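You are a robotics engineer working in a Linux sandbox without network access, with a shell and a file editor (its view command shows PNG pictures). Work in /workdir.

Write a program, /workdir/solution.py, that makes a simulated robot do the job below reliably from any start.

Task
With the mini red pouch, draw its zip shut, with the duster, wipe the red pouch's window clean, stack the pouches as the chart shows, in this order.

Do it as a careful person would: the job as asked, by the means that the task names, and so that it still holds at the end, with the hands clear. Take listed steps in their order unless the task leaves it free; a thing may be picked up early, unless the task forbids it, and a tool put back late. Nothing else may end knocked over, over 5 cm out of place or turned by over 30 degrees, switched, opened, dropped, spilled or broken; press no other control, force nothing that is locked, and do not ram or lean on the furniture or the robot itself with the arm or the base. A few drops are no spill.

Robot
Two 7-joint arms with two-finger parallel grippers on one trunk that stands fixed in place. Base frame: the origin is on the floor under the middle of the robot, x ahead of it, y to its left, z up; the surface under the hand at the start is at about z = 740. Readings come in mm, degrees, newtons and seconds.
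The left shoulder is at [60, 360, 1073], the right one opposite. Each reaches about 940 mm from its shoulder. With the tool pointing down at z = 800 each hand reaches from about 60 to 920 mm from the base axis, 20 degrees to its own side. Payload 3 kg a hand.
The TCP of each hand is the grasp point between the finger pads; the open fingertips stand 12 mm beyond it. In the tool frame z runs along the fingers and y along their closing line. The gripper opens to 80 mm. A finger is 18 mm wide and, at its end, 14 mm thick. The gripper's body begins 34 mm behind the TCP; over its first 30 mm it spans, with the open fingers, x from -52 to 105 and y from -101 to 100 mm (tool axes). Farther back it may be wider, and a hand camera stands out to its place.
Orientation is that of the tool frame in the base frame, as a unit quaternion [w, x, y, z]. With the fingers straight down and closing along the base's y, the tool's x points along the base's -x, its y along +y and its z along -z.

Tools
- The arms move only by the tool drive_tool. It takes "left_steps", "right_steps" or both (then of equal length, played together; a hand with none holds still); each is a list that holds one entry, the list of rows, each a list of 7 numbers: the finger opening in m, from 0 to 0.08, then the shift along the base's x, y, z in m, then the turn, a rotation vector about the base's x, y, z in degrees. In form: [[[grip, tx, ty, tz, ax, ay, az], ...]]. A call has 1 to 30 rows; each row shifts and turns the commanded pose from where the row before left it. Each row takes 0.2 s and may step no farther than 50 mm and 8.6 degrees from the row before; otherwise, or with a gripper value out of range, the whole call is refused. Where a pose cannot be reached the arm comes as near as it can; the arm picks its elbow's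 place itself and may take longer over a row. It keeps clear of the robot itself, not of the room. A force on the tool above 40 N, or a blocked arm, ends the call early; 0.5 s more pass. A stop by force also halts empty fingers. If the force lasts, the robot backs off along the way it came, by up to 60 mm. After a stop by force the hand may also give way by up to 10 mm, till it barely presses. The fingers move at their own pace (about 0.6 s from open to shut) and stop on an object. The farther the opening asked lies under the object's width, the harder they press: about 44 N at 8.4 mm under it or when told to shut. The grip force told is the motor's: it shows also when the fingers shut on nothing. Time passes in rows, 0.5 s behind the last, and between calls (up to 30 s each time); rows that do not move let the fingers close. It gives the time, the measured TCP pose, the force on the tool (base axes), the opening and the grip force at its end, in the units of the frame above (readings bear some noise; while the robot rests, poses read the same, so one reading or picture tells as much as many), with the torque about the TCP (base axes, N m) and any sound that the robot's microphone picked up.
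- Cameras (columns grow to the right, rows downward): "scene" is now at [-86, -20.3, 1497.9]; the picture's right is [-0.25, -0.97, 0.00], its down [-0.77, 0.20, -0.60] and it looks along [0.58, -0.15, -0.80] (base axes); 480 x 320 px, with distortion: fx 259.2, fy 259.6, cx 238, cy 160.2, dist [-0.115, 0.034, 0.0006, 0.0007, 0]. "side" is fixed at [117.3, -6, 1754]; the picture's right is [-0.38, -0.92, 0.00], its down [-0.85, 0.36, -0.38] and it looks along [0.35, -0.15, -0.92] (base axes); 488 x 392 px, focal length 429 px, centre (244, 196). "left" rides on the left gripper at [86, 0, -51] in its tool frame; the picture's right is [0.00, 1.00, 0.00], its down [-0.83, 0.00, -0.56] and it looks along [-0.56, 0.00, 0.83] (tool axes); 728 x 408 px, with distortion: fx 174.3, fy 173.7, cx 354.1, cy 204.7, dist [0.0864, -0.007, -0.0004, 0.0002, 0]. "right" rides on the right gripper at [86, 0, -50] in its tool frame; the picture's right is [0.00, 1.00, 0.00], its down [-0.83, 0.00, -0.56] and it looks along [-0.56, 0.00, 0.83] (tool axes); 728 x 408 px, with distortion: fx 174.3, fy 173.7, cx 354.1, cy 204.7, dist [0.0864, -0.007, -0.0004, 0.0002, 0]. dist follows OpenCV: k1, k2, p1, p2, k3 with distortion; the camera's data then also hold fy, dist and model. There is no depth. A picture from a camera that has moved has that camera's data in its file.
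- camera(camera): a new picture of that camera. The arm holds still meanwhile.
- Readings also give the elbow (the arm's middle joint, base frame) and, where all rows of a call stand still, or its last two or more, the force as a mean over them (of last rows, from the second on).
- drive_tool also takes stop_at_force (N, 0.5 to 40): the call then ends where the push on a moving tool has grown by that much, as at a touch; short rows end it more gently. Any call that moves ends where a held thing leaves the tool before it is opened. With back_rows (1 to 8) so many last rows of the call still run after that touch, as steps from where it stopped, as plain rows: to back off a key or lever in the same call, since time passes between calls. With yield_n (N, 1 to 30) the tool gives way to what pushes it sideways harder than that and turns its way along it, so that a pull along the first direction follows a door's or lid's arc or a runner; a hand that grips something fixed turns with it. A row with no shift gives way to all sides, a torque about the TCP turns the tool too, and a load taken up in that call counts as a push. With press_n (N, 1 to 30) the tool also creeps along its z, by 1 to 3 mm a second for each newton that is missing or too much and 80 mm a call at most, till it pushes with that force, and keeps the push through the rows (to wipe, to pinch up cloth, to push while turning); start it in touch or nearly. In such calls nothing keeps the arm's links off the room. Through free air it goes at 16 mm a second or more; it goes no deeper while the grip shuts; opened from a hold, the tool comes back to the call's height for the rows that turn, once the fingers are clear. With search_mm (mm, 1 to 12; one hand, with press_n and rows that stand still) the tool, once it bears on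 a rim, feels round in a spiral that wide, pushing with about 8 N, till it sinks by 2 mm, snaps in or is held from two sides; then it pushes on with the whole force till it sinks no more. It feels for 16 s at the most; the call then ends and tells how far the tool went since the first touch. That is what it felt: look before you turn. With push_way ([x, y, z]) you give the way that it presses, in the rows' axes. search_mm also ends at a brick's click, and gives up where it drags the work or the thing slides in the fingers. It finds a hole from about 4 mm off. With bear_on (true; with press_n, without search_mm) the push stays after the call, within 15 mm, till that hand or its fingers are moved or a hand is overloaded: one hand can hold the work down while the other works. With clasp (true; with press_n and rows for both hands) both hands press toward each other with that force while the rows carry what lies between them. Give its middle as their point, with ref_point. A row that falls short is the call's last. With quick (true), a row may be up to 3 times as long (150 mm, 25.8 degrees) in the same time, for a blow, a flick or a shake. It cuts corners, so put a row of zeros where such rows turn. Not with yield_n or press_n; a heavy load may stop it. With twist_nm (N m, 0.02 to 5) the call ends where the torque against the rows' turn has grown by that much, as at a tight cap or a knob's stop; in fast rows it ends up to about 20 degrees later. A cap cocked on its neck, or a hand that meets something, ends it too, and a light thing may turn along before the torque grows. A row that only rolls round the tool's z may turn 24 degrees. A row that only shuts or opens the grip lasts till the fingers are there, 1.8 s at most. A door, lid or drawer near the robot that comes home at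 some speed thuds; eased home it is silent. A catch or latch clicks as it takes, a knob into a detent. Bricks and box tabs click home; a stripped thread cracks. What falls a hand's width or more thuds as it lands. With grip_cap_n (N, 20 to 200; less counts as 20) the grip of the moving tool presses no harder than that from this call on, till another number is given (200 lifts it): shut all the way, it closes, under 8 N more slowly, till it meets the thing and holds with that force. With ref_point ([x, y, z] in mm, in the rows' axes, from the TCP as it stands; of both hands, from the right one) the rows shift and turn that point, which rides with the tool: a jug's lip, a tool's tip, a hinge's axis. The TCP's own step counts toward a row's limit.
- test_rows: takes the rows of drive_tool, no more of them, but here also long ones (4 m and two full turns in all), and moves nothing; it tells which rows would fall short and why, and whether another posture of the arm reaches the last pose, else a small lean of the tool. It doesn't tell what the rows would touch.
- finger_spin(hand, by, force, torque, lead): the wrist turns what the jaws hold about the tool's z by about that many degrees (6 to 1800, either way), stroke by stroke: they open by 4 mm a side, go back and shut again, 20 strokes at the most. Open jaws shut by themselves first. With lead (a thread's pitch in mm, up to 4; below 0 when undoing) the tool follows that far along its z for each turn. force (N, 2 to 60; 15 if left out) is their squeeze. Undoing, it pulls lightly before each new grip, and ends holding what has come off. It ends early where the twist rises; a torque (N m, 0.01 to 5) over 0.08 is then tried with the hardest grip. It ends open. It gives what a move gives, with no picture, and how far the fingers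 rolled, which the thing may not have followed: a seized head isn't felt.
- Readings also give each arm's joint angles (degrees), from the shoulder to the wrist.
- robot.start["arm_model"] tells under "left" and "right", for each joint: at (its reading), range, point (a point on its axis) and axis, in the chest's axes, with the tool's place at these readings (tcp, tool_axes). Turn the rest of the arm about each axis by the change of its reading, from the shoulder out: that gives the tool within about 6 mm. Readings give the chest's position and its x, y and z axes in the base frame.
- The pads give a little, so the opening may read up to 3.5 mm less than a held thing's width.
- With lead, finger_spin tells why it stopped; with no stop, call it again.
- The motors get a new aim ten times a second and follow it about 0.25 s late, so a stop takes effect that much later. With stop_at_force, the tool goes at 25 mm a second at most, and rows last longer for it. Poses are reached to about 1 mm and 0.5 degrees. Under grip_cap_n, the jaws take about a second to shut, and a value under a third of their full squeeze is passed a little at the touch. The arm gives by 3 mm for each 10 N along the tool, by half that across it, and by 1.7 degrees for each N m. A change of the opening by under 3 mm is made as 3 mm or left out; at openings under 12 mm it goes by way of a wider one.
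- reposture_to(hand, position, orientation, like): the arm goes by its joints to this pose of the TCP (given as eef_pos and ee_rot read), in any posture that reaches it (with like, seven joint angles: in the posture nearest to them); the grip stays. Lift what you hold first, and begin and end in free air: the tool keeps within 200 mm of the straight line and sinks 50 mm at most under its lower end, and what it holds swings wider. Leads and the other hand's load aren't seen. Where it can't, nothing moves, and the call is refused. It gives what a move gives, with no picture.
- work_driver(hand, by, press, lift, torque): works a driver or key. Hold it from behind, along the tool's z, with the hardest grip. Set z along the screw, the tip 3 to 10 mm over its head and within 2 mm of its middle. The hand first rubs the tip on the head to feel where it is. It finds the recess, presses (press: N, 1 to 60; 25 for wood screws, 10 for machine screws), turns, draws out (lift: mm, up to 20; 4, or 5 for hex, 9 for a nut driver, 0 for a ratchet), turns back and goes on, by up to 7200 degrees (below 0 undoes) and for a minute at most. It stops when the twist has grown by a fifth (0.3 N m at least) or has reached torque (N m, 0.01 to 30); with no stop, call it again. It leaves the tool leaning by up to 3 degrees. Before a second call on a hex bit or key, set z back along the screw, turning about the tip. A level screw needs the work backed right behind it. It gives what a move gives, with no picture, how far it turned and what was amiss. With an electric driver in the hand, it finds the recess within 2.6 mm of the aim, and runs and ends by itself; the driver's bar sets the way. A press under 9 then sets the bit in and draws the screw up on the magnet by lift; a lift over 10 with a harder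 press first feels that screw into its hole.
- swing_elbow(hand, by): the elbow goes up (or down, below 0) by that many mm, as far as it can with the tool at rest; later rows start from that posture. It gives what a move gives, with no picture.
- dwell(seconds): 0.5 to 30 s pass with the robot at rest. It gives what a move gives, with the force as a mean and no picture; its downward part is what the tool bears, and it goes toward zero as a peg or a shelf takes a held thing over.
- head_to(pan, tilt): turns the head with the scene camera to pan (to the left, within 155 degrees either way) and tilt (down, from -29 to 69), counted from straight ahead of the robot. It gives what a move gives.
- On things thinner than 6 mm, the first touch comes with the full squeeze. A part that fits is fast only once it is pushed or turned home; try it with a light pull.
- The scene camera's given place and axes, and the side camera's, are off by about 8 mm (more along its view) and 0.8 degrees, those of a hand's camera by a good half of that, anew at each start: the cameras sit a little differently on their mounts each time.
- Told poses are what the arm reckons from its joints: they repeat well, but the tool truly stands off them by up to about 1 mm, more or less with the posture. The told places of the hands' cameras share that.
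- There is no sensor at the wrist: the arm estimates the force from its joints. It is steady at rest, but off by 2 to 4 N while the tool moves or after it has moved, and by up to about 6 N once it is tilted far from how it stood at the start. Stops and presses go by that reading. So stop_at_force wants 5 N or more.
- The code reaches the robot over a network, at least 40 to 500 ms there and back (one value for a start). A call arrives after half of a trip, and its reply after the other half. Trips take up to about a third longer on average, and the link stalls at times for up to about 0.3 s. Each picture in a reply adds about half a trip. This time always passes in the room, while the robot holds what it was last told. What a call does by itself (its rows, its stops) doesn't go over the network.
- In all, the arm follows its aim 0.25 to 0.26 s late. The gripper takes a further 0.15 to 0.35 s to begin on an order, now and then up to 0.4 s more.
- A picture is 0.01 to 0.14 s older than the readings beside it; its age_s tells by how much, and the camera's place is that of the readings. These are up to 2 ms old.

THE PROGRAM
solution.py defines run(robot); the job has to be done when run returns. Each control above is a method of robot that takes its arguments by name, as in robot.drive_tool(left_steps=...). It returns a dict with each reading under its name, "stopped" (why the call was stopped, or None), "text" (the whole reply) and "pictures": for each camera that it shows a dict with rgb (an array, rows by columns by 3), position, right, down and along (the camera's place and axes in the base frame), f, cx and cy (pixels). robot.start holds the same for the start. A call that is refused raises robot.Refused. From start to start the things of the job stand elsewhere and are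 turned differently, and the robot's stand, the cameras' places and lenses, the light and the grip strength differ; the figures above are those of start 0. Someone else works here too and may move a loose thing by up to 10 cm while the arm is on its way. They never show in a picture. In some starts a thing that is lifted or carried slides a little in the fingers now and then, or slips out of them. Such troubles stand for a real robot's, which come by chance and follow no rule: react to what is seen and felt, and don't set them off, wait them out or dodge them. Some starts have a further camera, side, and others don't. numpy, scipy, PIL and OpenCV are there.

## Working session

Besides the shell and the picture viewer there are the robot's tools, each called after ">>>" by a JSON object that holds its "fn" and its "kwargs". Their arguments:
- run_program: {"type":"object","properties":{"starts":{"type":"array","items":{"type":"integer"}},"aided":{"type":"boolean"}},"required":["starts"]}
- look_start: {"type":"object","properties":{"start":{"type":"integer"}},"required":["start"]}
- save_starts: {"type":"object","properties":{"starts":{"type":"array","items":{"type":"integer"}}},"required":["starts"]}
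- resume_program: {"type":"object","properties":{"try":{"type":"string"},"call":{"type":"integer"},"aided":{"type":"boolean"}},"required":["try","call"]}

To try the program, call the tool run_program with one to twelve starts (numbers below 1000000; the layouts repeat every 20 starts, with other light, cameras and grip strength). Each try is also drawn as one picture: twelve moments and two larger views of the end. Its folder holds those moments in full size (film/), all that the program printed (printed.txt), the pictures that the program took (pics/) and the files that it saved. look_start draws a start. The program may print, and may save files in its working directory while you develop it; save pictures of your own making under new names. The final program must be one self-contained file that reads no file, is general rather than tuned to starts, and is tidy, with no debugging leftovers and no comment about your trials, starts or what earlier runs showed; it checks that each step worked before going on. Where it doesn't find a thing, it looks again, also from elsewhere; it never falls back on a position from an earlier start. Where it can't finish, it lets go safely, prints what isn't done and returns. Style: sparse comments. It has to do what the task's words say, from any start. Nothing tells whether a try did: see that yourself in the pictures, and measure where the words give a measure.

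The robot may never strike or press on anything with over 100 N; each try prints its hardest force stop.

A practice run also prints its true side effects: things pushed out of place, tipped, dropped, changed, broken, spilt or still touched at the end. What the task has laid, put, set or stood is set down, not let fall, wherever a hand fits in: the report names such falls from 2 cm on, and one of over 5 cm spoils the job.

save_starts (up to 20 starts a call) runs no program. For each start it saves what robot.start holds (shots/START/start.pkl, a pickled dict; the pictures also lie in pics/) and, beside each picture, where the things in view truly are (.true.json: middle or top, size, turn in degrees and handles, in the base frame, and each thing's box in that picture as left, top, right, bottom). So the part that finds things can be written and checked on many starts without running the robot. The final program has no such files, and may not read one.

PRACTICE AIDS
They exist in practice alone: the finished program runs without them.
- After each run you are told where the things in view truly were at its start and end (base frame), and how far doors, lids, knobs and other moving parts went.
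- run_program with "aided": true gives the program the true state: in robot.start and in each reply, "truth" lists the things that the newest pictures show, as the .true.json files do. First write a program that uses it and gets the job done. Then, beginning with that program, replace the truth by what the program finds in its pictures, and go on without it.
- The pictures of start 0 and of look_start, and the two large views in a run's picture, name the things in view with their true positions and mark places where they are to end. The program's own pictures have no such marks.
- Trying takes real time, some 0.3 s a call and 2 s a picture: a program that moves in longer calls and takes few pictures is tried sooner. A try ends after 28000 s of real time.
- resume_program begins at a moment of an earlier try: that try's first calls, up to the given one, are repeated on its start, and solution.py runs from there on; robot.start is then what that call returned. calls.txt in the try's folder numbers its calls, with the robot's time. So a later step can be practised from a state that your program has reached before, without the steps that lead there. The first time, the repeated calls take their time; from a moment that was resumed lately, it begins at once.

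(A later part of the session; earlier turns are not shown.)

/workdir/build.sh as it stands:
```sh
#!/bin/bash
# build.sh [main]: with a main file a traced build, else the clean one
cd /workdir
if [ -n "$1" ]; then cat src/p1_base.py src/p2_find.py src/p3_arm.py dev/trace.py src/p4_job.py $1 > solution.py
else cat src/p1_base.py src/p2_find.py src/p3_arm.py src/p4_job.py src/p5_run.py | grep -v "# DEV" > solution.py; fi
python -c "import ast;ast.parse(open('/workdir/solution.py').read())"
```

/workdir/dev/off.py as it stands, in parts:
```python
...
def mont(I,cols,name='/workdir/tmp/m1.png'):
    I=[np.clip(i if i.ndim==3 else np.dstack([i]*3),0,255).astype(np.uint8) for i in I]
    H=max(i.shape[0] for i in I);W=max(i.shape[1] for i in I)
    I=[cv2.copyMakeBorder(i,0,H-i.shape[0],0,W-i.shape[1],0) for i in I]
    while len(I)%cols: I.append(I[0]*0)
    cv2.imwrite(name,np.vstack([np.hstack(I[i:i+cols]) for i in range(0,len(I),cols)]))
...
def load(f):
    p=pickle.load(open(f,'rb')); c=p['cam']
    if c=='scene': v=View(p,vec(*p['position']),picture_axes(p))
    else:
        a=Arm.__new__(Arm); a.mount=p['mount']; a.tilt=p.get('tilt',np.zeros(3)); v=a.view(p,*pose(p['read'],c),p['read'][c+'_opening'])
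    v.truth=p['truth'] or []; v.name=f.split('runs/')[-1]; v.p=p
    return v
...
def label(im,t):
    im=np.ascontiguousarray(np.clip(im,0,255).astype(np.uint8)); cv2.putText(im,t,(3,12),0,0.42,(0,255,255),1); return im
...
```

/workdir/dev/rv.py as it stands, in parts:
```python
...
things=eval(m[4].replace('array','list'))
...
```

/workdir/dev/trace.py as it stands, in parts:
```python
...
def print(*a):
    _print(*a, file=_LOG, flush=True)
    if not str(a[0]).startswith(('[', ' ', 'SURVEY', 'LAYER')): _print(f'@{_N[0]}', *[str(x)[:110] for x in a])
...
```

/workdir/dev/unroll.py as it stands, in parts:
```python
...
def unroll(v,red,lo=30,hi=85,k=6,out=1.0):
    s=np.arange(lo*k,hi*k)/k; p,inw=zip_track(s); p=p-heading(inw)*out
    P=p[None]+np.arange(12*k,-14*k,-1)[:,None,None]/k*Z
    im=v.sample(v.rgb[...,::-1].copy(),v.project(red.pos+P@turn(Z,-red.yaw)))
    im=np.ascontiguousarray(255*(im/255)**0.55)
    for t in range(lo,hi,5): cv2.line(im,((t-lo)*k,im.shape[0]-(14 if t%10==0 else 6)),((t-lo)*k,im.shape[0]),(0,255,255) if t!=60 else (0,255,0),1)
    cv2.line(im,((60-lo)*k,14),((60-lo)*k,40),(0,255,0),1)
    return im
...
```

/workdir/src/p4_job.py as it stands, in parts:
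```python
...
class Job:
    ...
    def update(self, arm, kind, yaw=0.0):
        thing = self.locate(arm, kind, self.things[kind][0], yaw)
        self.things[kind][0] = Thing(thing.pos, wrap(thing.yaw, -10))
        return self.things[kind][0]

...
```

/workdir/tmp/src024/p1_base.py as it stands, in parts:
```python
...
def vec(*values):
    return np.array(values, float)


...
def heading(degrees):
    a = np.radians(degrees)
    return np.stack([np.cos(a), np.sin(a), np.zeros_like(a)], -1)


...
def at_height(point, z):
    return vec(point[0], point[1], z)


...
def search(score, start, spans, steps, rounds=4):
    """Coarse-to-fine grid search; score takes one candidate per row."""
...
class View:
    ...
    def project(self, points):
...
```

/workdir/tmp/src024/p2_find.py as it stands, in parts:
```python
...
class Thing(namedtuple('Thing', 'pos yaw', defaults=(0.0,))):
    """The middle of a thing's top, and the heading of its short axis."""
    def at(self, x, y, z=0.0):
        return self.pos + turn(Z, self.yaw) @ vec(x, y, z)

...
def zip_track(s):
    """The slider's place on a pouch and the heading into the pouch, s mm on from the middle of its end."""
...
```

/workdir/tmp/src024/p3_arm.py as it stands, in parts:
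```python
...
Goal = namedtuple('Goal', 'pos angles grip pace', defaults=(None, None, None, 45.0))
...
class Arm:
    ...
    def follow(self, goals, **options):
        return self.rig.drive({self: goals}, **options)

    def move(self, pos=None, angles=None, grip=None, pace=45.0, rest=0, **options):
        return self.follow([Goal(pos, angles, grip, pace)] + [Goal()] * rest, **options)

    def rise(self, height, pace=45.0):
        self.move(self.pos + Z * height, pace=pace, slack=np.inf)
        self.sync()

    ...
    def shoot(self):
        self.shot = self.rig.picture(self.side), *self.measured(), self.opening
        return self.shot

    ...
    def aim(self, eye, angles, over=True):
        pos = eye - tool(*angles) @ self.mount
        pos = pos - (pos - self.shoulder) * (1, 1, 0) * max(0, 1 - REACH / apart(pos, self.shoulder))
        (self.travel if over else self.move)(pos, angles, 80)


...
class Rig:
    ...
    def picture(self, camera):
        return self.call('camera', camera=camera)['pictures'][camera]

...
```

View /workdir/tmp/m1.png

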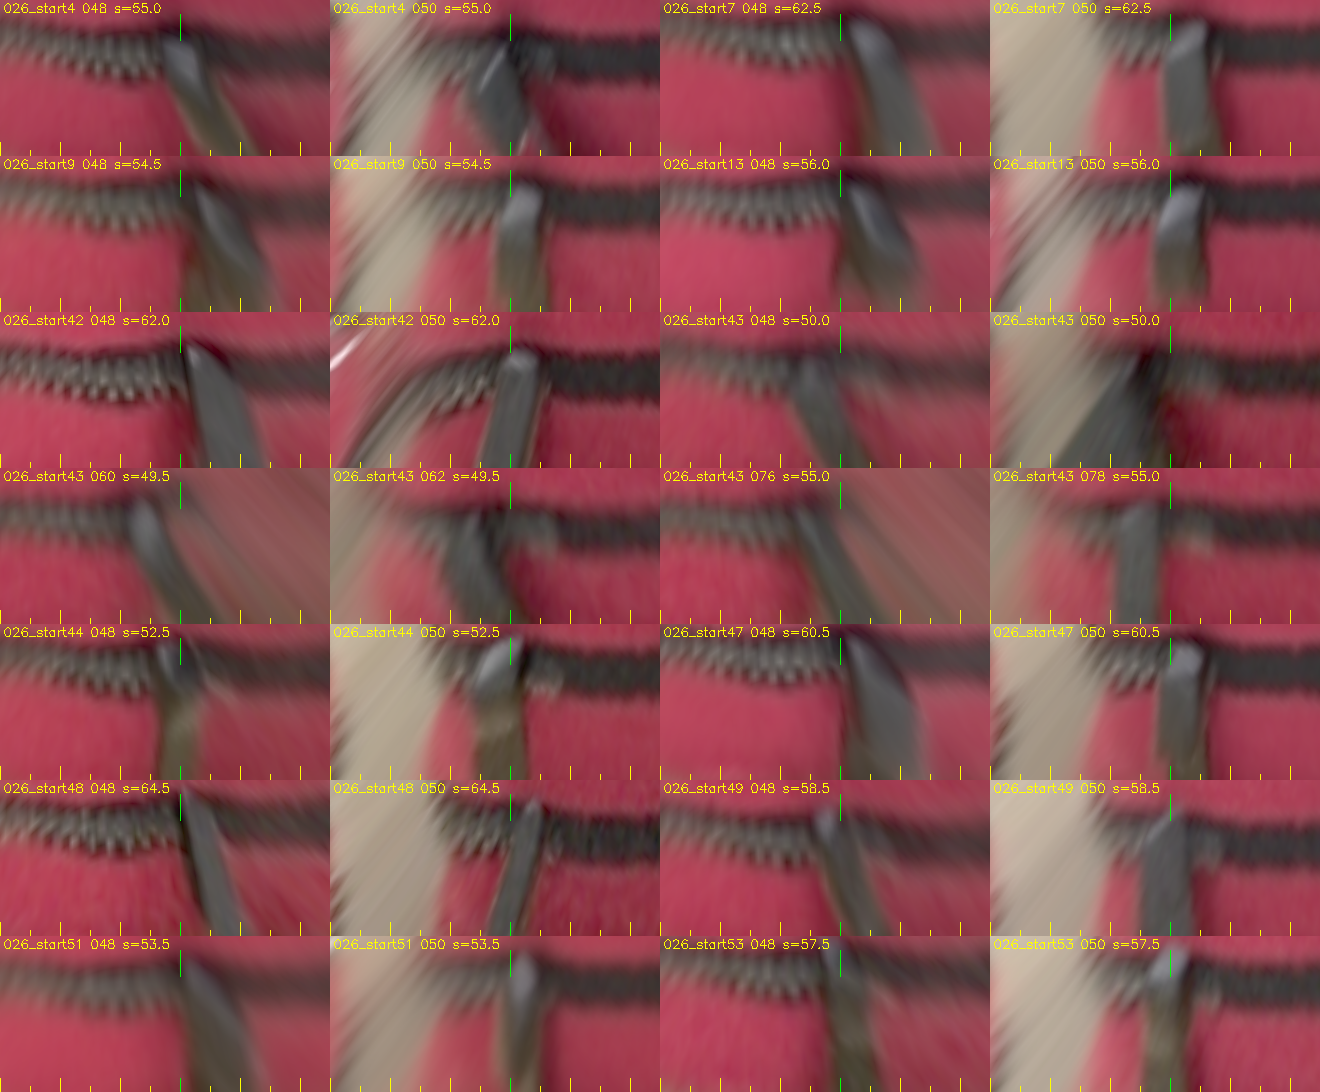

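```bash
cd /workdir && sed -n '/^\[2[0-9]\]/,/^\[41\]/p' runs/026_start49/trace.txt | grep -vE "T (packing|mini blue|white|duster)" | cut -c1-200 | tail -32; cat > tmp/y1.py <<'E'
def main(job):
    arm, rig = job.right, job.rig
    red = Thing(vec(RX, RY, 785.), RYAW); length = 16.5
    def goal(s, yaw, pitch, height, pace=5.0):
        pos = red.at(*(zip_track(s)[0] - length * heading(yaw)))
        return Goal(at_height(pos, job.floor + height), (red.yaw + yaw, pitch, 0), pace=pace)
    g = lambda s: goal(s, np.clip(zip_track(s)[1], 85, 145), np.interp(s, (-30, 50), (0, 13)), 17)
    last = -39.
    for s1 in (0., 30., 50., 60., 66., 72., 78., 84., 90.):
        arm.follow([g(s) for s in np.linspace(last, s1, int((s1 - last) / 5) + 2)[1:]] + [Goal()] * 3, slack=20); last = s1
        arm.shoot()
E
grep "find red" runs/026_start49/trace.txt | sed -n 11p
```

```text
[20] pic right shut_zip.update.locate
    >> find plate [ 741.  -145.1  756.9] yaw -0.5 q=0.87 (guess [ 731.  -141.6  756.9] 0)
[21] t=43.0 r=68 update.locate.swing r [581.5  -6.5 909. ] a=[70  0  0] e=0.8 F=[ 2.1  1.  -0.6] o=79.7 g=0.0 q=[ 34  25   1 109  -1  46 -36]
[22] pic right shut_zip.update.locate
    >> find red [570.5 -40.4 784.9] yaw -0.5 q=0.93 (guess [570.5 -39.6 784.9] -1)
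[23] t=45.3 r=74 locate_pull.view_pull.swing r [525.5 -77.7 904.3] a=[44  0  0] e=0.4 F=[ 3.3  0.4 -0.3] o=79.7 g=0.1 q=[ 35  13  -4 128   2  38 -14]
[24] t=46.5 r=75 shut_zip.locate_pull.view_pull r [525.8 -77.5 828.5] a=[44  0  0] e=0.3 F=[-1.4  1.5  0.3] o=79.7 g=0.1 q=[ 34  23  -3 128   2  29 -15]
[25] pic right shut_zip.locate_pull.view_pull
[26] t=49.0 r=79 shut_zip.locate_pull.view_pull r [556.6 -98.2 828.3] a=[78  0  0] e=0.6 F=[-0.8  1.  -0.6] o=79.7 g=0.0 q=[ 24  25   3 124  -3  31 -48]
[27] pic right shut_zip.locate_pull.view_pull
    >> find_pull ((-38.5), ([-64.4, -68. , -18.8]), 0.6713718963922912)
[28] t=54.0 r=90 shut_zip.draw_zip r [ 515.7 -121.3  766.2] a=[24  0  0] e=0.6 F=[ 0.9 -1.   0.1] o=55.6 g=0.1 q=[ 34  29  -6 132   8  19  -2]
[29] t=56.3 r=95 shut_zip.draw_zip r [ 515.8 -121.4  766.4] a=[24  0  0] e=0.4 F=[1.3 0.7 1.8] o=1.4 g=36.0 q=[ 34  29  -6 132   8  19  -2]
[30] t=59.1 r=104 shut_zip.draw_zip r [ 529.4 -132.   766.8] a=[84  0  0] e=1.0 F=[ 0.2 -0.3 -0.7] o=1.4 g=36.6 q=[ 19  30   6 131  -9  20 -52]
        T mini red pouch [568, -44, 767]   786.0 [[523, 27], [529, -134], [618, -111], [614, 29]]
[31] t=60.2 r=107 shut_zip.draw_zip r [ 529.6 -132.   766.7] a=[84  0  0] e=0.8 F=[ 0.  -0.5  0.6] o=1.4 g=36.1 q=[ 19  30   6 131  -9  20 -52]
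[32] t=62.3 r=114 draw_zip.hold.swing l [572.8 188.7 903.8] a=[-66  16   0] e=1.1 F=[-0.7 -1.4  0.3] o=79.9 g=0.1 q=[-20  13  36 136  10  24 -60]
[33] t=65.6 r=127 shut_zip.draw_zip.hold l [566.9  -6.9 774.7] a=[-66  16   0] e=3.2 F=[-2.1 -1.4  7.8] o=50.0 g=0.0 q=[ 16  40  18 118  -9  11 -28]
        T mini red pouch [568, -44, 763]   785.0 [[524, 26], [529, -134], [618, -110], [614, 29]]
[34] t=67.3 r=135 shut_zip.draw_zip.hold l [567.4  -7.4 768.3] a=[-66  16   0] e=4.2 F=[-2.1 -1.4 15.8] o=50.2 g=0.4 q=[ 16  41  17 117  -9  10 -28]
[35] t=74.2 r=173 shut_zip.draw_zip r [ 635.1 -111.4  766.1] a=[144  13   0] e=20.9 F=[ 0.5 -3.2  1.6] o=1.4 g=35.9 q=[  -4   48   28  101  -14   44 -117]
        T mini red pouch [573, -43, 763]   788.0 [[526, 24], [530, -112], [634, -111], [615, 29]]
[36] t=76.7 r=186 shut_zip.draw_zip r [638.1 -93.2 766.2] a=[144  13   0] e=2.7 F=[ 2.8 -6.  -0.4] o=1.4 g=35.9 q=[  -2   49   28   99  -15   44 -115]
        T mini red pouch [573, -40, 764]   792.0 [[524, 25], [532, -110], [637, -93], [613, 33]]
[37] t=79.0 r=195 shut_zip.draw_zip r [638.9 -94.  766.5] a=[144  13   0] e=3.8 F=[ 4.1 -1.8  1.1] o=14.3 g=0.1 q=[  -2   49   28   99  -15   44 -116]
[38] t=80.5 r=201 shut_zip.draw_zip r [649.3 -99.1 778. ] a=[144  13   0] e=0.3 F=[-0.2  1.4 -1.2] o=14.3 g=0.1 q=[  -3   49   28   97  -14   47 -116]
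[39] t=82.3 r=208 shut_zip.draw_zip.rise l [566.1  -5.6 818.3] a=[-65  16   0] e=10.2 F=[ 0.8  0.  -0.3] o=50.0 g=0.0 q=[ 13  34  21 120  -8  14 -29]
[40] t=84.2 r=212 shut_zip.draw_zip l [573.3 189.2 902.8] a=[-66  16   0] e=1.4 F=[ 0.9 -1.1 -1. ] o=50.0 g=0.1 q=[-23  14  40 137  10  22 -59]
[41] t=86.5 r=215 draw_zip.park.swing l [ 419.3  579.7 1019.8] a=[0 0 0] e=0.8 F=[ 1.6 -2.   0.4] o=50.0 g=0.0 q=[-32 -18   1 146   0  52 -32]
    >> find red [570.5 -40.4 784.9] yaw -0.5 q=0.93 (guess [570.5 -39.6 784.9] -1)
```

```bash
cd /workdir && sed -i 's/RX, RY/570.5, -40.4/; s/RYAW/-0.5/' tmp/y1.py && python dev/rv.py 026_start49 34 tmp/y1.py
```

```text
(no output)
```

>>> {"fn": "resume_program", "kwargs": {"try": "026_start49", "call": 34, "aided": true}}

```text
start 49: the program ran to its end; ended at 94 s after 18 calls; force stops 0; side effects: batch red is still touched; picture: runs/027_start49/film.png
truly, at the start (base frame, mm): mini red pouch middle [567.0, -42.0, 768.0]; duster middle [570.0, -270.0, 751.0], its own corners [[619.0, -322.0, 750.0], [620.0, -218.0, 750.0], [521.0, -218.0, 750.0], [520.0, -322.0, 750.0]], 100% lying open; packing card middle [725.0, -294.0, 804.0], turned 0.0 degrees; packing card middle [725.0, -330.0, 804.0], turned 0.0 degrees; packing card middle [725.0, -366.0, 804.0], turned 0.0 degrees; packing card middle [725.0, -402.0, 804.0], turned 0.0 degrees; mini blue pouch middle [580.0, 228.0, 761.0]; mini blue pouch middle [745.0, 253.0, 761.0]; mini blue pouch middle [745.0, 66.0, 761.0]; white stacking plate middle [740.0, -145.0, 753.0], turned -90.0 degrees; pouch batch board middle [655.0, -40.0, 755.0], turned -90.0 degrees
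truly, at the end (base frame, mm): mini red pouch middle [573.0, -36.0, 766.0]; duster middle [570.0, -270.0, 751.0], its own corners [[619.0, -322.0, 750.0], [620.0, -218.0, 750.0], [521.0, -218.0, 750.0], [520.0, -322.0, 750.0]], 100% lying open; packing card middle [725.0, -295.0, 804.0], turned 0.0 degrees; packing card middle [725.0, -331.0, 804.0], turned 0.0 degrees; packing card middle [725.0, -367.0, 804.0], turned 0.0 degrees; packing card middle [725.0, -403.0, 804.0], turned 0.0 degrees; mini blue pouch middle [580.0, 228.0, 761.0]; mini blue pouch middle [745.0, 253.0, 761.0]; mini blue pouch middle [745.0, 66.0, 761.0]; white stacking plate middle [740.0, -145.0, 753.0], turned -90.0 degrees; pouch batch board middle [655.0, -40.0, 755.0], turned -90.0 degrees
truly, parts that move: door lever turns from 0 (shut) to 40 (open) degrees: -0 at the start, -0 to -0 on the way, -0 at the end
```

```bash
cd /workdir && R=$(ls -d runs/* | tail -1); echo $R; grep -vE "T (packing|mini blue|white|duster)|pic " $R/trace.txt | sed -E 's/ q=\[.*\]//' | cut -c1-170; python - $R <<'E'
import sys
exec(open('/workdir/dev/off.py').read())
I=[]
for f in sorted(glob.glob(sys.argv[1]+'/*.pkl')):
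    v=load(f); im=255*(v.rgb[130:330,230:480,::-1]/255)**0.55
    I.append(label(cv2.resize(im,None,fx=2,fy=2,interpolation=cv2.INTER_CUBIC),f[-12:]))
mont(I,3)
E
```

```text
runs/027_start49
[1] t=70.8 r=160 main r [ 570.  -134.9  765.5] a=[90  5  0] e=0.8 F=[-3.7  1.8  2. ] o=1.4 g=36.3
        T mini red pouch [571, -44, 762]   785.0 [[525, 24], [530, -112], [620, -109], [615, 29]]
        T pouch batch board [655, -40, 755] -90.0 0  
[3] t=74.5 r=184 main r [ 601.9 -134.7  765.3] a=[98 10  0] e=0.7 F=[-2.5  0.5 -0.1] o=1.4 g=36.3
[5] t=78.5 r=209 main r [ 630.4 -118.6  765.5] a=[142  13   0] e=0.6 F=[ 0.4 -1.3  0.4] o=1.4 g=35.9
        T mini red pouch [573, -44, 762]   788.0 [[527, 25], [530, -112], [629, -118], [615, 29]]
[7] t=81.2 r=226 main r [ 635.6 -109.1  765.2] a=[144  13   0] e=0.9 F=[ 0.2 -1.9 -0.4] o=1.4 g=36.0
[9] t=83.6 r=240 main r [ 636.9 -103.2  765.1] a=[144  13   0] e=1.1 F=[ 0.5 -4.7 -1.5] o=1.4 g=35.8
[11] t=86.1 r=253 main r [637.6 -97.9 765.1] a=[144  13   0] e=1.9 F=[ 2.6 -5.  -1.3] o=1.4 g=36.1
        T mini red pouch [573, -42, 763]   789.0 [[526, 24], [530, -111], [637, -97], [615, 30]]
[13] t=88.6 r=267 main r [638.4 -93.  765.7] a=[144  13   0] e=3.0 F=[ 2.3 -7.6  1.2] o=1.4 g=36.0
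        T mini red pouch [573, -40, 764]   791.0 [[525, 25], [532, -110], [638, -92], [614, 33]]
[15] t=91.0 r=282 main r [638.7 -86.5 765. ] a=[144  13   0] e=2.9 F=[ 4.2 -6.1  1.9] o=1.4 g=36.1
        T mini red pouch [573, -37, 765]   793.0 [[523, 25], [534, -109], [638, -86], [612, 36]]
[17] t=93.5 r=297 main r [638.4 -80.4 765.7] a=[144  13   0] e=2.4 F=[ 2.7 -6.   1.5] o=1.4 g=36.2
```

View /workdir/tmp/m1.png

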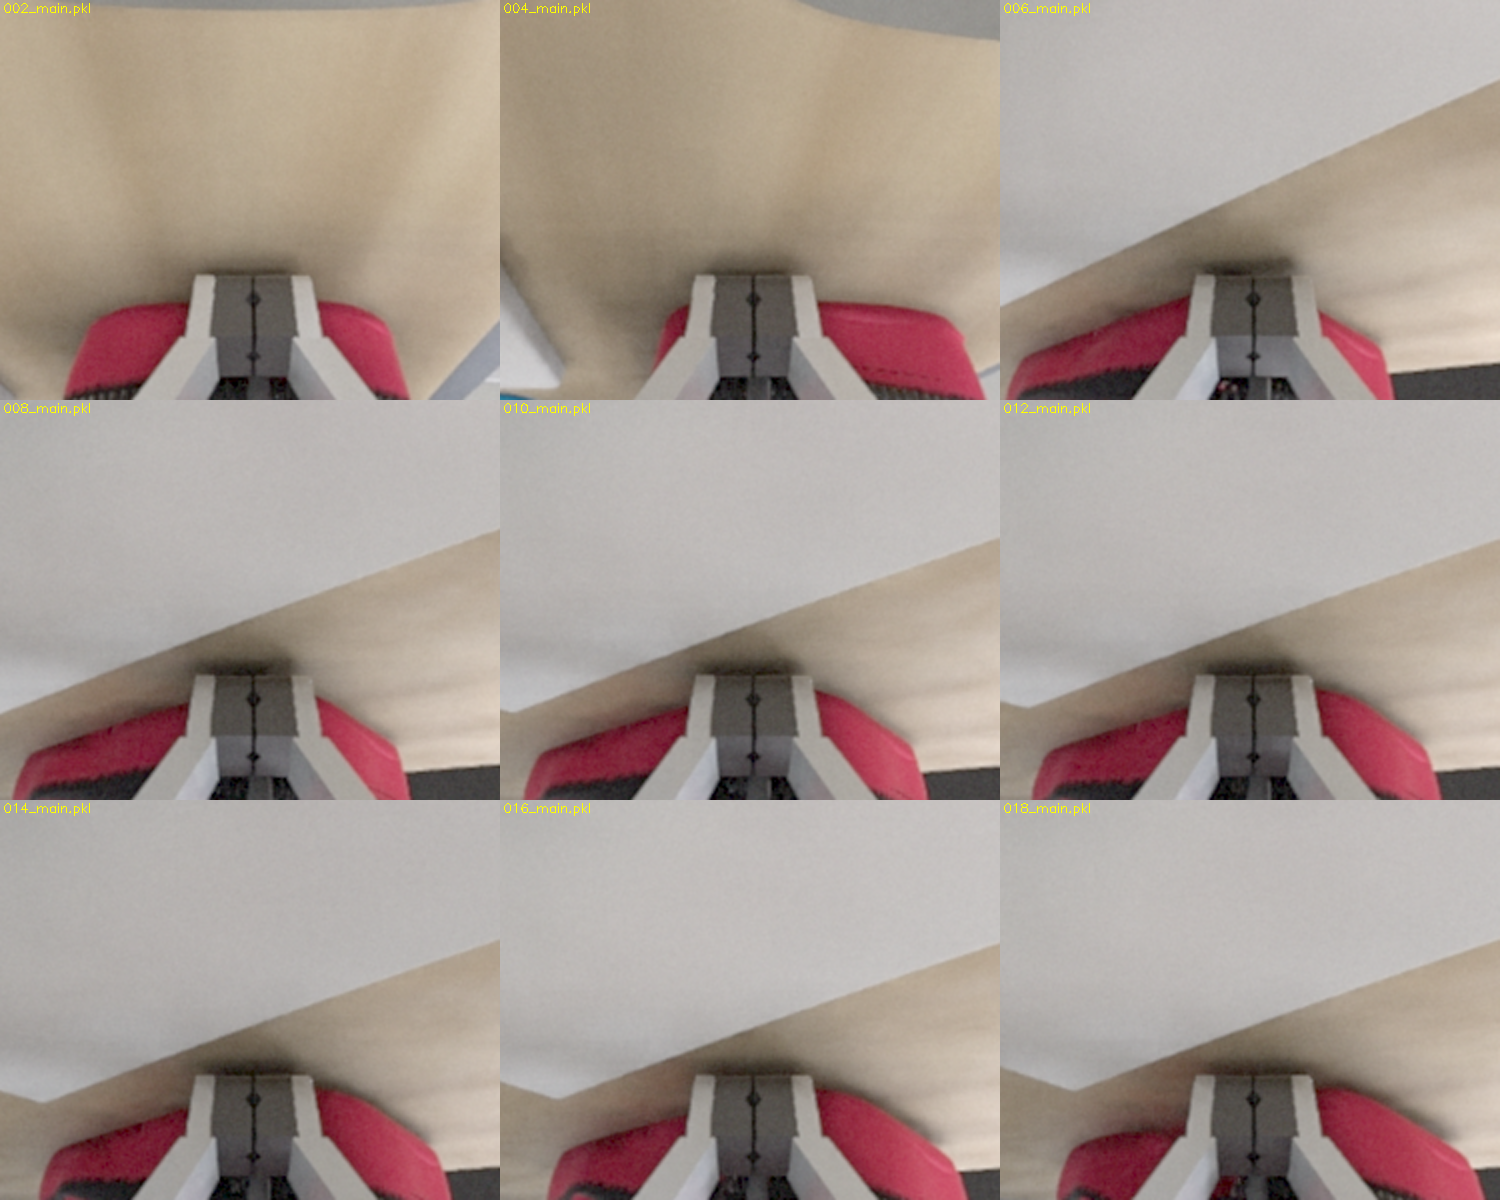

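```bash
cd /workdir && ls runs/023_start36/*choose*.pkl; python - <<'E'
exec(open('/workdir/dev/off.py').read())
I=[]
for f in sorted(glob.glob('runs/027_start49/*.pkl'))[2:8]:
    v=load(f); im=255*(v.rgb[280:380,290:415,::-1]/255)**0.45
    I.append(label(cv2.resize(im,None,fx=4,fy=4,interpolation=cv2.INTER_CUBIC),f[-12:]))
for f in sorted(glob.glob('runs/023_start36/*choose*.pkl'))[:3]:
    v=load(f); im=255*(v.rgb[0:270,190:523,::-1]/255)**0.7
    I.append(label(cv2.resize(im,None,fx=1.5,fy=1.5,interpolation=cv2.INTER_CUBIC),f[-32:]))
mont(I,3)
E
```

```text
runs/023_start36/137_choose_pouch.update.locate.pkl
runs/023_start36/171_choose_pouch.update.locate.pkl
runs/023_start36/174_choose_pouch.update.locate.pkl
runs/023_start36/186_choose_pouch.update.locate.pkl
runs/023_start36/220_choose_pouch.update.locate.pkl
runs/023_start36/255_choose_pouch.update.locate.pkl
```

View /workdir/tmp/m1.png

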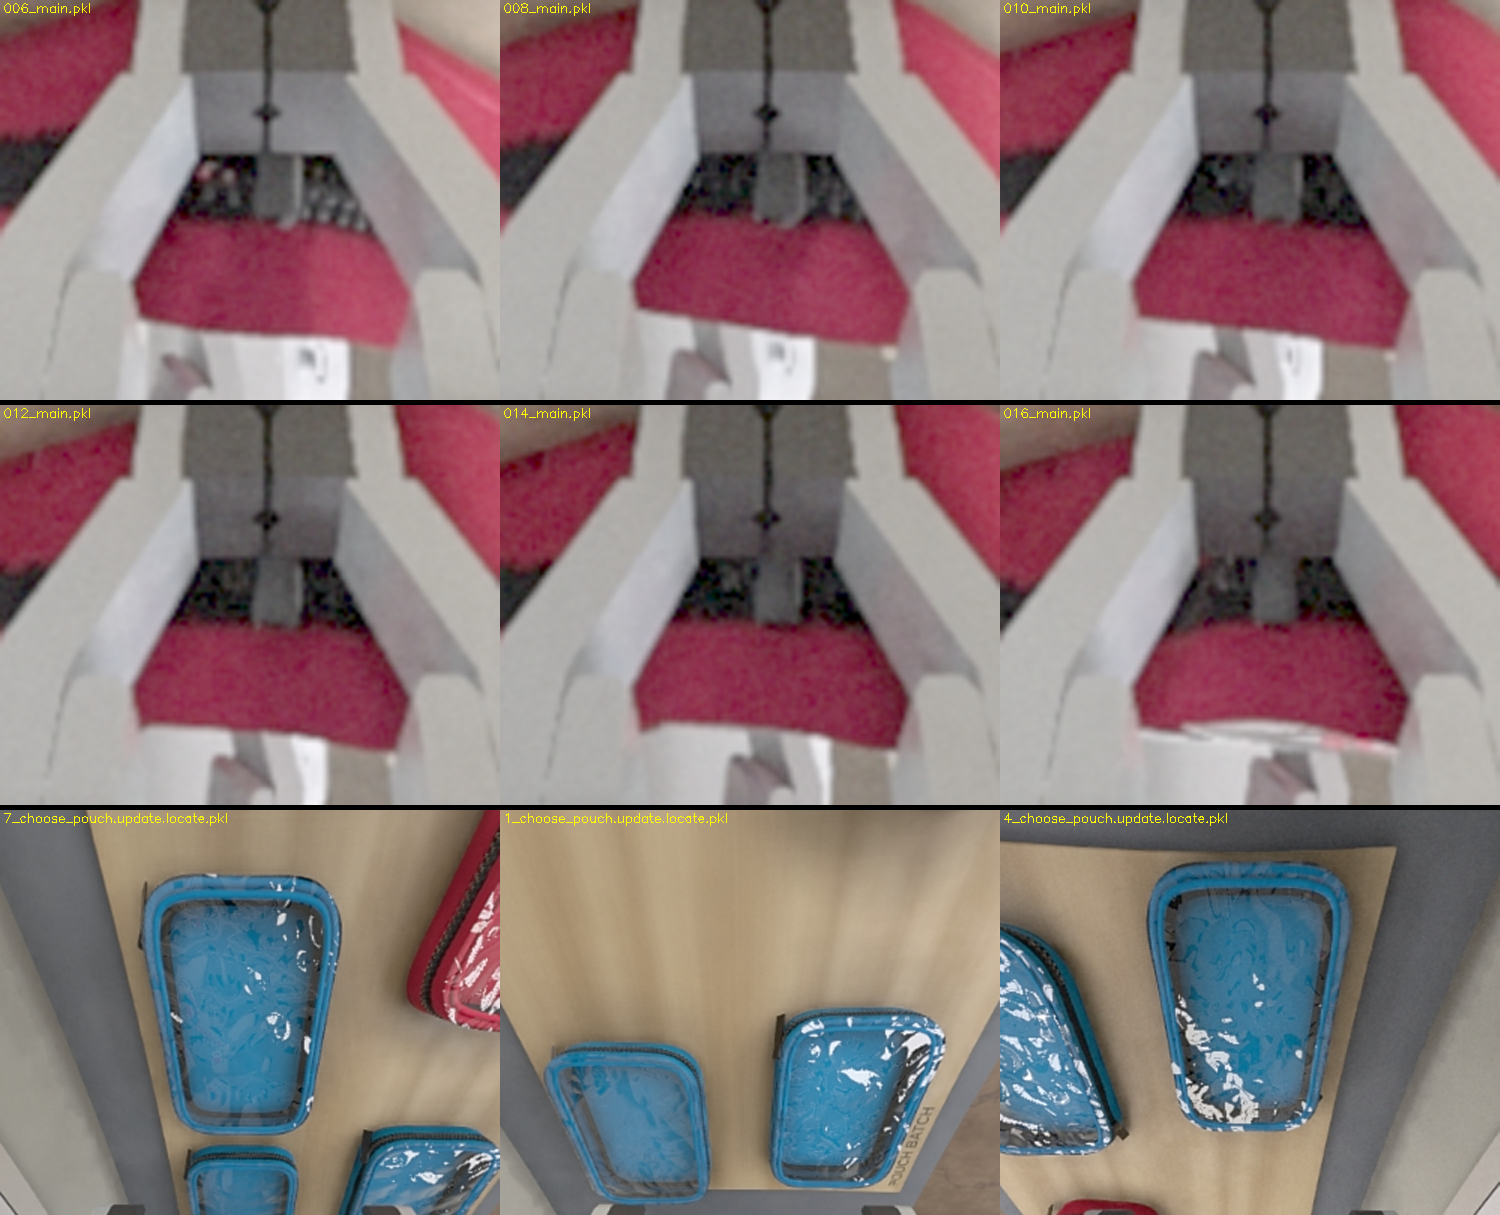

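```bash
cd /workdir && cat >> dev/trace.py <<'E'
def closeup(job, kind, p, asides=(-15, 15)):
    arm = job.right; slider, inward = zip_track(62.)
    for k, aside in enumerate(asides):
        eye = at_height(p.at(*(slider - 48 * heading(inward + aside))), job.floor + 62)
        arm.aim(eye, (p.yaw + 150, 28, 0), over=not k)
        job.rig.tag = f'close_{kind}'; arm.shoot(); print('    CLOSE', kind, p.pos.tolist(), float(p.yaw))
E
cat > tmp/y2.py <<'E'
def main(job):
    arm = job.right
    closeup(job, 'red', job.update(arm, 'red', 70.))
    job.things['blue'].sort(key=lambda t: t.pos[0])
    closeup(job, 'blue', job.update(arm, 'blue', 90.))
E
python dev/rv.py 026_start53 50 tmp/y2.py
```

```text
(no output)
```

>>> {"fn": "resume_program", "kwargs": {"try": "026_start53", "call": 50, "aided": true}}

```text
start 53: the program ran to its end; ended at 112 s after 16 calls; force stops 0; side effects: none; picture: runs/028_start53/film.png
truly, at the start (base frame, mm): mini red pouch middle [467.0, -142.0, 768.0]; duster middle [470.0, -370.0, 751.0], its own corners [[519.0, -422.0, 750.0], [520.0, -317.0, 750.0], [421.0, -318.0, 750.0], [420.0, -422.0, 750.0]], 100% lying open; packing card middle [625.0, -393.0, 804.0], turned 0.0 degrees; packing card middle [625.0, -429.0, 804.0], turned 0.0 degrees; packing card middle [625.0, -465.0, 804.0], turned 0.0 degrees; packing card middle [625.0, -501.0, 804.0], turned 0.0 degrees; mini blue pouch middle [480.0, 128.0, 761.0]; mini blue pouch middle [645.0, 153.0, 761.0]; mini blue pouch middle [645.0, -34.0, 761.0]; white stacking plate middle [640.0, -245.0, 753.0], turned -90.0 degrees; pouch batch board middle [555.0, -140.0, 755.0], turned -90.0 degrees
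truly, at the end (base frame, mm): mini red pouch middle [472.0, -141.0, 768.0]; duster middle [470.0, -370.0, 751.0], its own corners [[519.0, -422.0, 750.0], [520.0, -317.0, 750.0], [421.0, -318.0, 750.0], [420.0, -422.0, 750.0]], 100% lying open; packing card middle [625.0, -395.0, 804.0], turned 0.0 degrees; packing card middle [625.0, -431.0, 804.0], turned 0.0 degrees; packing card middle [625.0, -467.0, 804.0], turned 0.0 degrees; packing card middle [625.0, -503.0, 804.0], turned 0.0 degrees; mini blue pouch middle [480.0, 128.0, 761.0]; mini blue pouch middle [645.0, 153.0, 761.0]; mini blue pouch middle [645.0, -34.0, 761.0]; white stacking plate middle [640.0, -245.0, 753.0], turned -90.0 degrees; pouch batch board middle [555.0, -140.0, 755.0], turned -90.0 degrees; door lever middle [822.0, 512.0, 1021.0], turned to -0.0 degrees (shut 0.0, open 40.0)
truly, parts that move: door lever turns from 0 (shut) to 40 (open) degrees: -0 at the start, -0 to -0 on the way, -0 at the end
```

```bash
cd /workdir && cat > dev/close.py <<'E'
__name__='x'; exec(open('/workdir/dev/unroll.py').read())
I=[]
for pat in sys.argv[2:]:
  for run in sorted(glob.glob(f'/workdir/runs/{pat}'),key=lambda r:int(r.split('_start')[1])):
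    P=[re.search(r'CLOSE (\w+) (\[.*\]) (\S+)',l) for l in open(run+'/trace.txt') if 'CLOSE' in l]
    for f,m in zip(sorted(glob.glob(run+'/*close*.pkl')),P):
        v=load(f); p=Thing(vec(*eval(m[2]))+Z*(3 if m[1]=='blue' else 2),float(m[3])); name=f"{run.split('start')[1]} {m[1]}"
        if sys.argv[1]=='raw':
            x,y=v.project(p.at(*zip_track(62.)[0])).astype(int); y=max(y,50)
            I.append(label(cv2.resize(255*(v.rgb[y-50:y+50,x-70:x+70,::-1]/255)**0.55,None,fx=4,fy=4,interpolation=cv2.INTER_CUBIC)[::-1,::-1],name))
            I.append(label(unroll(v,p,k=12,lo=35,hi=90),name))
        else: I.append(label(unroll(v,p,lo=35,hi=90),name))
mont(I,2 if sys.argv[1]=='raw' else 4)
E
python dev/close.py raw '028_*'
```

```text
(no output)
```

View /workdir/tmp/m1.png

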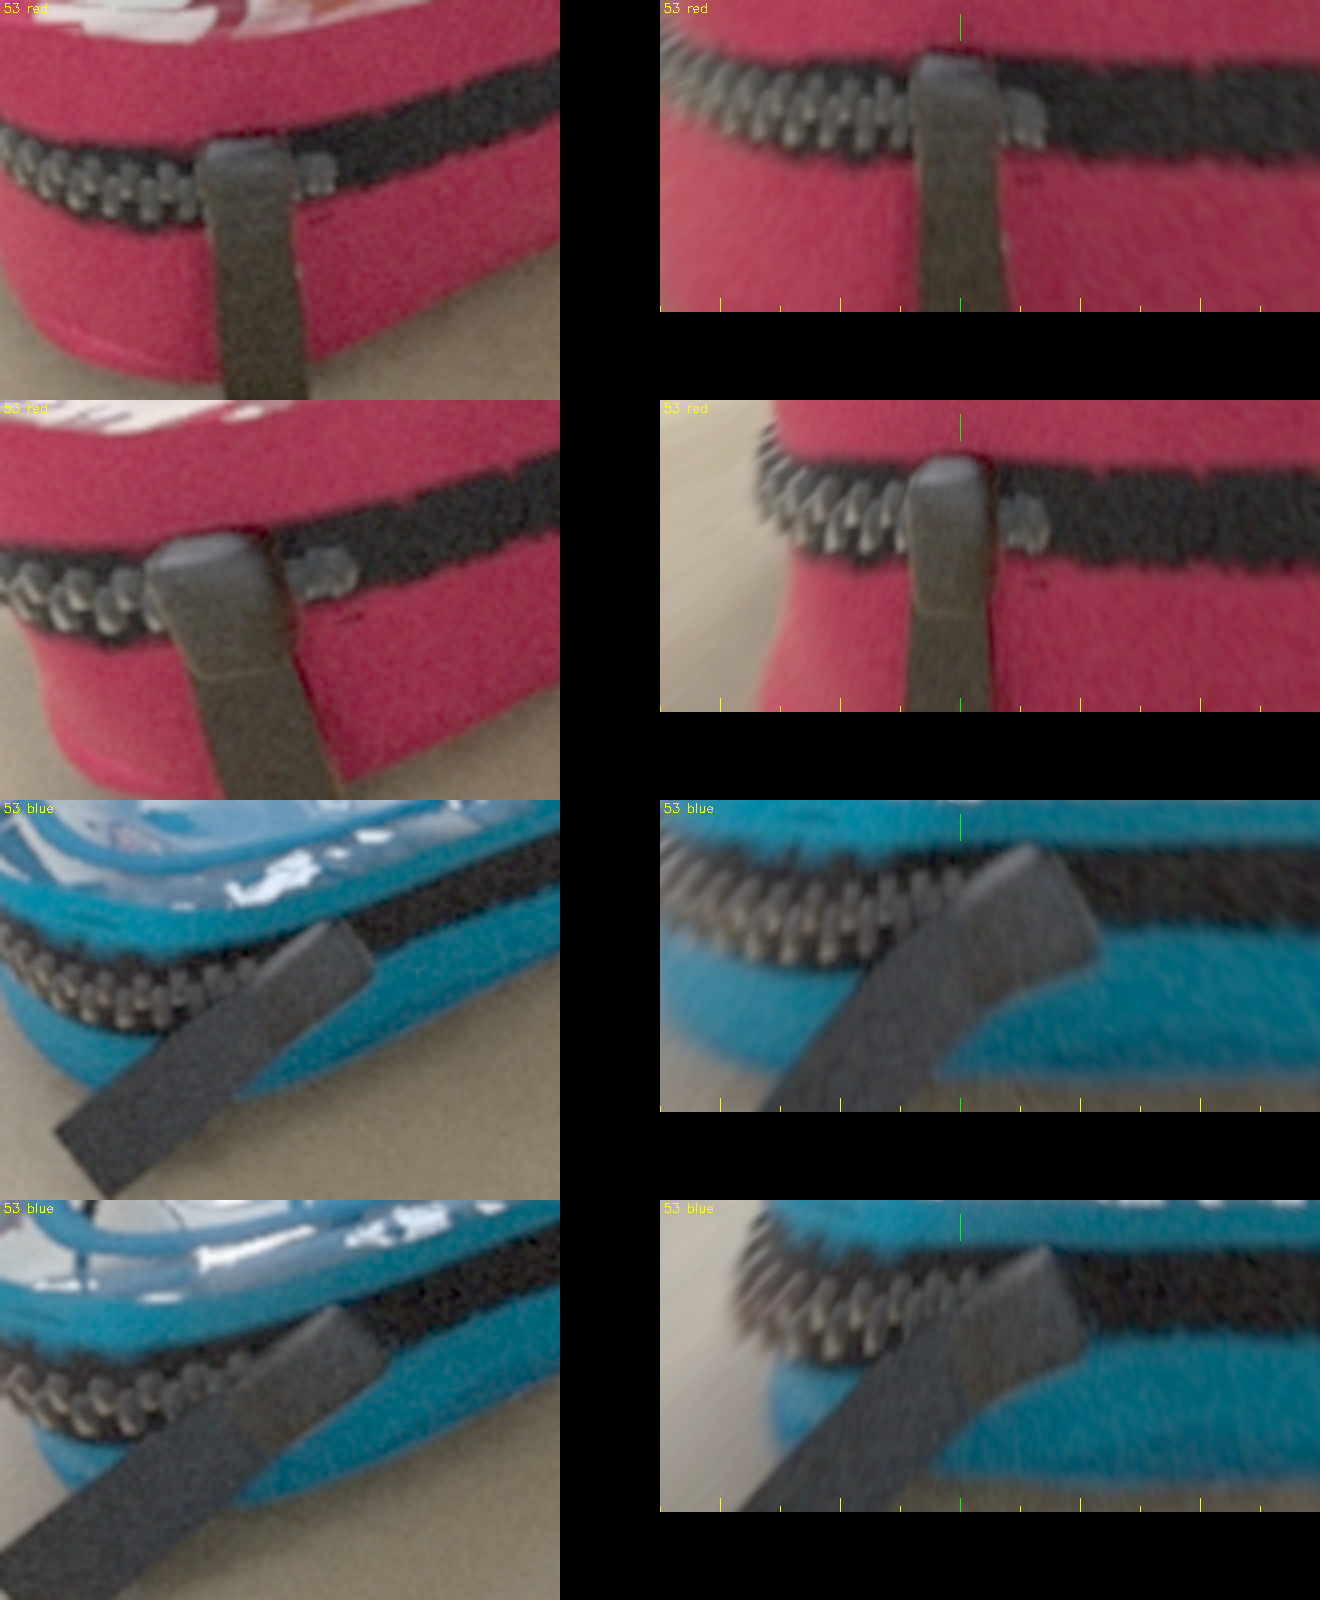

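```bash
cd /workdir && cat > tmp/y3t.py <<'E'
OUT, YAW, LIFT, PITCH, OV = 0, 145, 0, 13, 20
#SET
def main(job):
    arm, rig = job.right, job.rig
    red = Thing(vec(570.5, -40.4, 785.), -0.5); length = 16.5
    def g(s):
        yaw = np.clip(zip_track(s)[1], 85, YAW)
        pos = red.at(*(zip_track(s)[0] - length * heading(yaw) + X * np.interp(s, (45, 80), (0, OUT))))
        return Goal(at_height(pos, job.floor + 17 + np.interp(s, (30, 55), (0, LIFT))), (red.yaw + yaw, np.interp(s, (-30, 50), (0, PITCH)), 0), pace=5.5)
    arm.follow([g(s) for s in np.linspace(-39, 60, 20)[1:]], slack=20)
    arm.follow([g(s) for s in np.linspace(60, 70, 3)[1:]] + [Goal()] * 2, slack=20)
    arm.follow([g(s) for s in np.linspace(70, 60 + OV, 3)[1:]] + [Goal()] * 2, slack=20)
    arm.shoot(); rig.picture('side')
    arm.move(grip=14, rest=2)
    arm.move(arm.pos - heading(arm.angles[0]) * 15 + Z * 12, pace=8)
    job.left.rise(60, 12); job.left.move(at_height(red.at(0, 330), rig.clear))
    closeup(job, 'red', job.update(arm, 'red', 70.))
E
cat > dev/var.sh <<'E'
#!/bin/bash
cd /workdir; sed "s/^#SET/$1/" ${4:-tmp/y3t.py} > tmp/y3.py; python dev/rv.py ${2:-026_start49} ${3:-34} tmp/y3.py
E
chmod +x dev/var.sh; dev/var.sh "OUT=14"
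```

```text
(no output)
```

>>> {"fn": "resume_program", "kwargs": {"try": "026_start49", "call": 34, "aided": true}}

```text
start 49: the program ran to its end; ended at 100 s after 18 calls; force stops 0; side effects: none; picture: runs/029_start49/film.png
truly, at the start (base frame, mm): mini red pouch middle [567.0, -42.0, 768.0]; duster middle [570.0, -270.0, 751.0], its own corners [[619.0, -322.0, 750.0], [620.0, -218.0, 750.0], [521.0, -218.0, 750.0], [520.0, -322.0, 750.0]], 100% lying open; packing card middle [725.0, -294.0, 804.0], turned 0.0 degrees; packing card middle [725.0, -330.0, 804.0], turned 0.0 degrees; packing card middle [725.0, -366.0, 804.0], turned 0.0 degrees; packing card middle [725.0, -402.0, 804.0], turned 0.0 degrees; mini blue pouch middle [580.0, 228.0, 761.0]; mini blue pouch middle [745.0, 253.0, 761.0]; mini blue pouch middle [745.0, 66.0, 761.0]; white stacking plate middle [740.0, -145.0, 753.0], turned -90.0 degrees; pouch batch board middle [655.0, -40.0, 755.0], turned -90.0 degrees
truly, at the end (base frame, mm): mini red pouch middle [571.0, -41.0, 767.0]; duster middle [570.0, -270.0, 751.0], its own corners [[619.0, -322.0, 750.0], [620.0, -218.0, 750.0], [521.0, -218.0, 750.0], [520.0, -322.0, 750.0]], 100% lying open; packing card middle [725.0, -295.0, 804.0], turned 0.0 degrees; packing card middle [725.0, -331.0, 804.0], turned 0.0 degrees; packing card middle [725.0, -367.0, 804.0], turned 0.0 degrees; packing card middle [725.0, -403.0, 804.0], turned 0.0 degrees; mini blue pouch middle [580.0, 228.0, 761.0]; mini blue pouch middle [745.0, 253.0, 761.0]; mini blue pouch middle [745.0, 66.0, 761.0]; white stacking plate middle [745.0, -146.0, 753.0], turned -92.0 degrees; pouch batch board middle [655.0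, -40.0, 755.0], turned -90.0 degrees
```

```bash
cd /workdir && dev/var.sh "LIFT=6"
```

```text
(no output)
```

>>> {"fn": "resume_program", "kwargs": {"try": "026_start49", "call": 34, "aided": true}}

```text
start 49: the program ran to its end; ended at 100 s after 18 calls; force stops 0; side effects: none; picture: runs/030_start49/film.png
truly, at the start (base frame, mm): mini red pouch middle [567.0, -42.0, 768.0]; duster middle [570.0, -270.0, 751.0], its own corners [[619.0, -322.0, 750.0], [620.0, -218.0, 750.0], [521.0, -218.0, 750.0], [520.0, -322.0, 750.0]], 100% lying open; packing card middle [725.0, -294.0, 804.0], turned 0.0 degrees; packing card middle [725.0, -330.0, 804.0], turned 0.0 degrees; packing card middle [725.0, -366.0, 804.0], turned 0.0 degrees; packing card middle [725.0, -402.0, 804.0], turned 0.0 degrees; mini blue pouch middle [580.0, 228.0, 761.0]; mini blue pouch middle [745.0, 253.0, 761.0]; mini blue pouch middle [745.0, 66.0, 761.0]; white stacking plate middle [740.0, -145.0, 753.0], turned -90.0 degrees; pouch batch board middle [655.0, -40.0, 755.0], turned -90.0 degrees
truly, at the end (base frame, mm): mini red pouch middle [570.0, -43.0, 767.0]; duster middle [570.0, -270.0, 751.0], its own corners [[619.0, -322.0, 750.0], [620.0, -218.0, 750.0], [521.0, -218.0, 750.0], [520.0, -322.0, 750.0]], 100% lying open; packing card middle [725.0, -295.0, 804.0], turned 0.0 degrees; packing card middle [725.0, -331.0, 804.0], turned 0.0 degrees; packing card middle [725.0, -367.0, 804.0], turned 0.0 degrees; packing card middle [725.0, -403.0, 804.0], turned 0.0 degrees; mini blue pouch middle [580.0, 228.0, 761.0]; mini blue pouch middle [745.0, 253.0, 761.0]; mini blue pouch middle [745.0, 66.0, 761.0]; white stacking plate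 middle [740.0, -145.0, 753.0], turned -90.0 degrees; pouch batch board middle [655.0, -40.0, 755.0], turned -90.0 degrees
```

```bash
cd /workdir && dev/var.sh "OV=18"
```

```text
(no output)
```

>>> {"fn": "resume_program", "kwargs": {"try": "026_start49", "call": 34, "aided": true}}

```text
start 49: the program ran to its end; ended at 100 s after 18 calls; force stops 0; side effects: none; picture: runs/031_start49/film.png
truly, at the start (base frame, mm): mini red pouch middle [567.0, -42.0, 768.0]; duster middle [570.0, -270.0, 751.0], its own corners [[619.0, -322.0, 750.0], [620.0, -218.0, 750.0], [521.0, -218.0, 750.0], [520.0, -322.0, 750.0]], 100% lying open; packing card middle [725.0, -294.0, 804.0], turned 0.0 degrees; packing card middle [725.0, -330.0, 804.0], turned 0.0 degrees; packing card middle [725.0, -366.0, 804.0], turned 0.0 degrees; packing card middle [725.0, -402.0, 804.0], turned 0.0 degrees; mini blue pouch middle [580.0, 228.0, 761.0]; mini blue pouch middle [745.0, 253.0, 761.0]; mini blue pouch middle [745.0, 66.0, 761.0]; white stacking plate middle [740.0, -145.0, 753.0], turned -90.0 degrees; pouch batch board middle [655.0, -40.0, 755.0], turned -90.0 degrees
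truly, at the end (base frame, mm): mini red pouch middle [573.0, -40.0, 768.0]; duster middle [570.0, -270.0, 751.0], its own corners [[619.0, -322.0, 750.0], [620.0, -218.0, 750.0], [521.0, -218.0, 750.0], [520.0, -322.0, 750.0]], 100% lying open; packing card middle [725.0, -295.0, 804.0], turned 0.0 degrees; packing card middle [725.0, -331.0, 804.0], turned 0.0 degrees; packing card middle [725.0, -367.0, 804.0], turned 0.0 degrees; packing card middle [725.0, -403.0, 804.0], turned 0.0 degrees; mini blue pouch middle [580.0, 228.0, 761.0]; mini blue pouch middle [745.0, 253.0, 761.0]; mini blue pouch middle [745.0, 66.0, 761.0]; white stacking plate middle [740.0, -145.0, 753.0], turned -90.0 degrees; pouch batch board middle [655.0, -40.0, 755.0], turned -90.0 degrees
```

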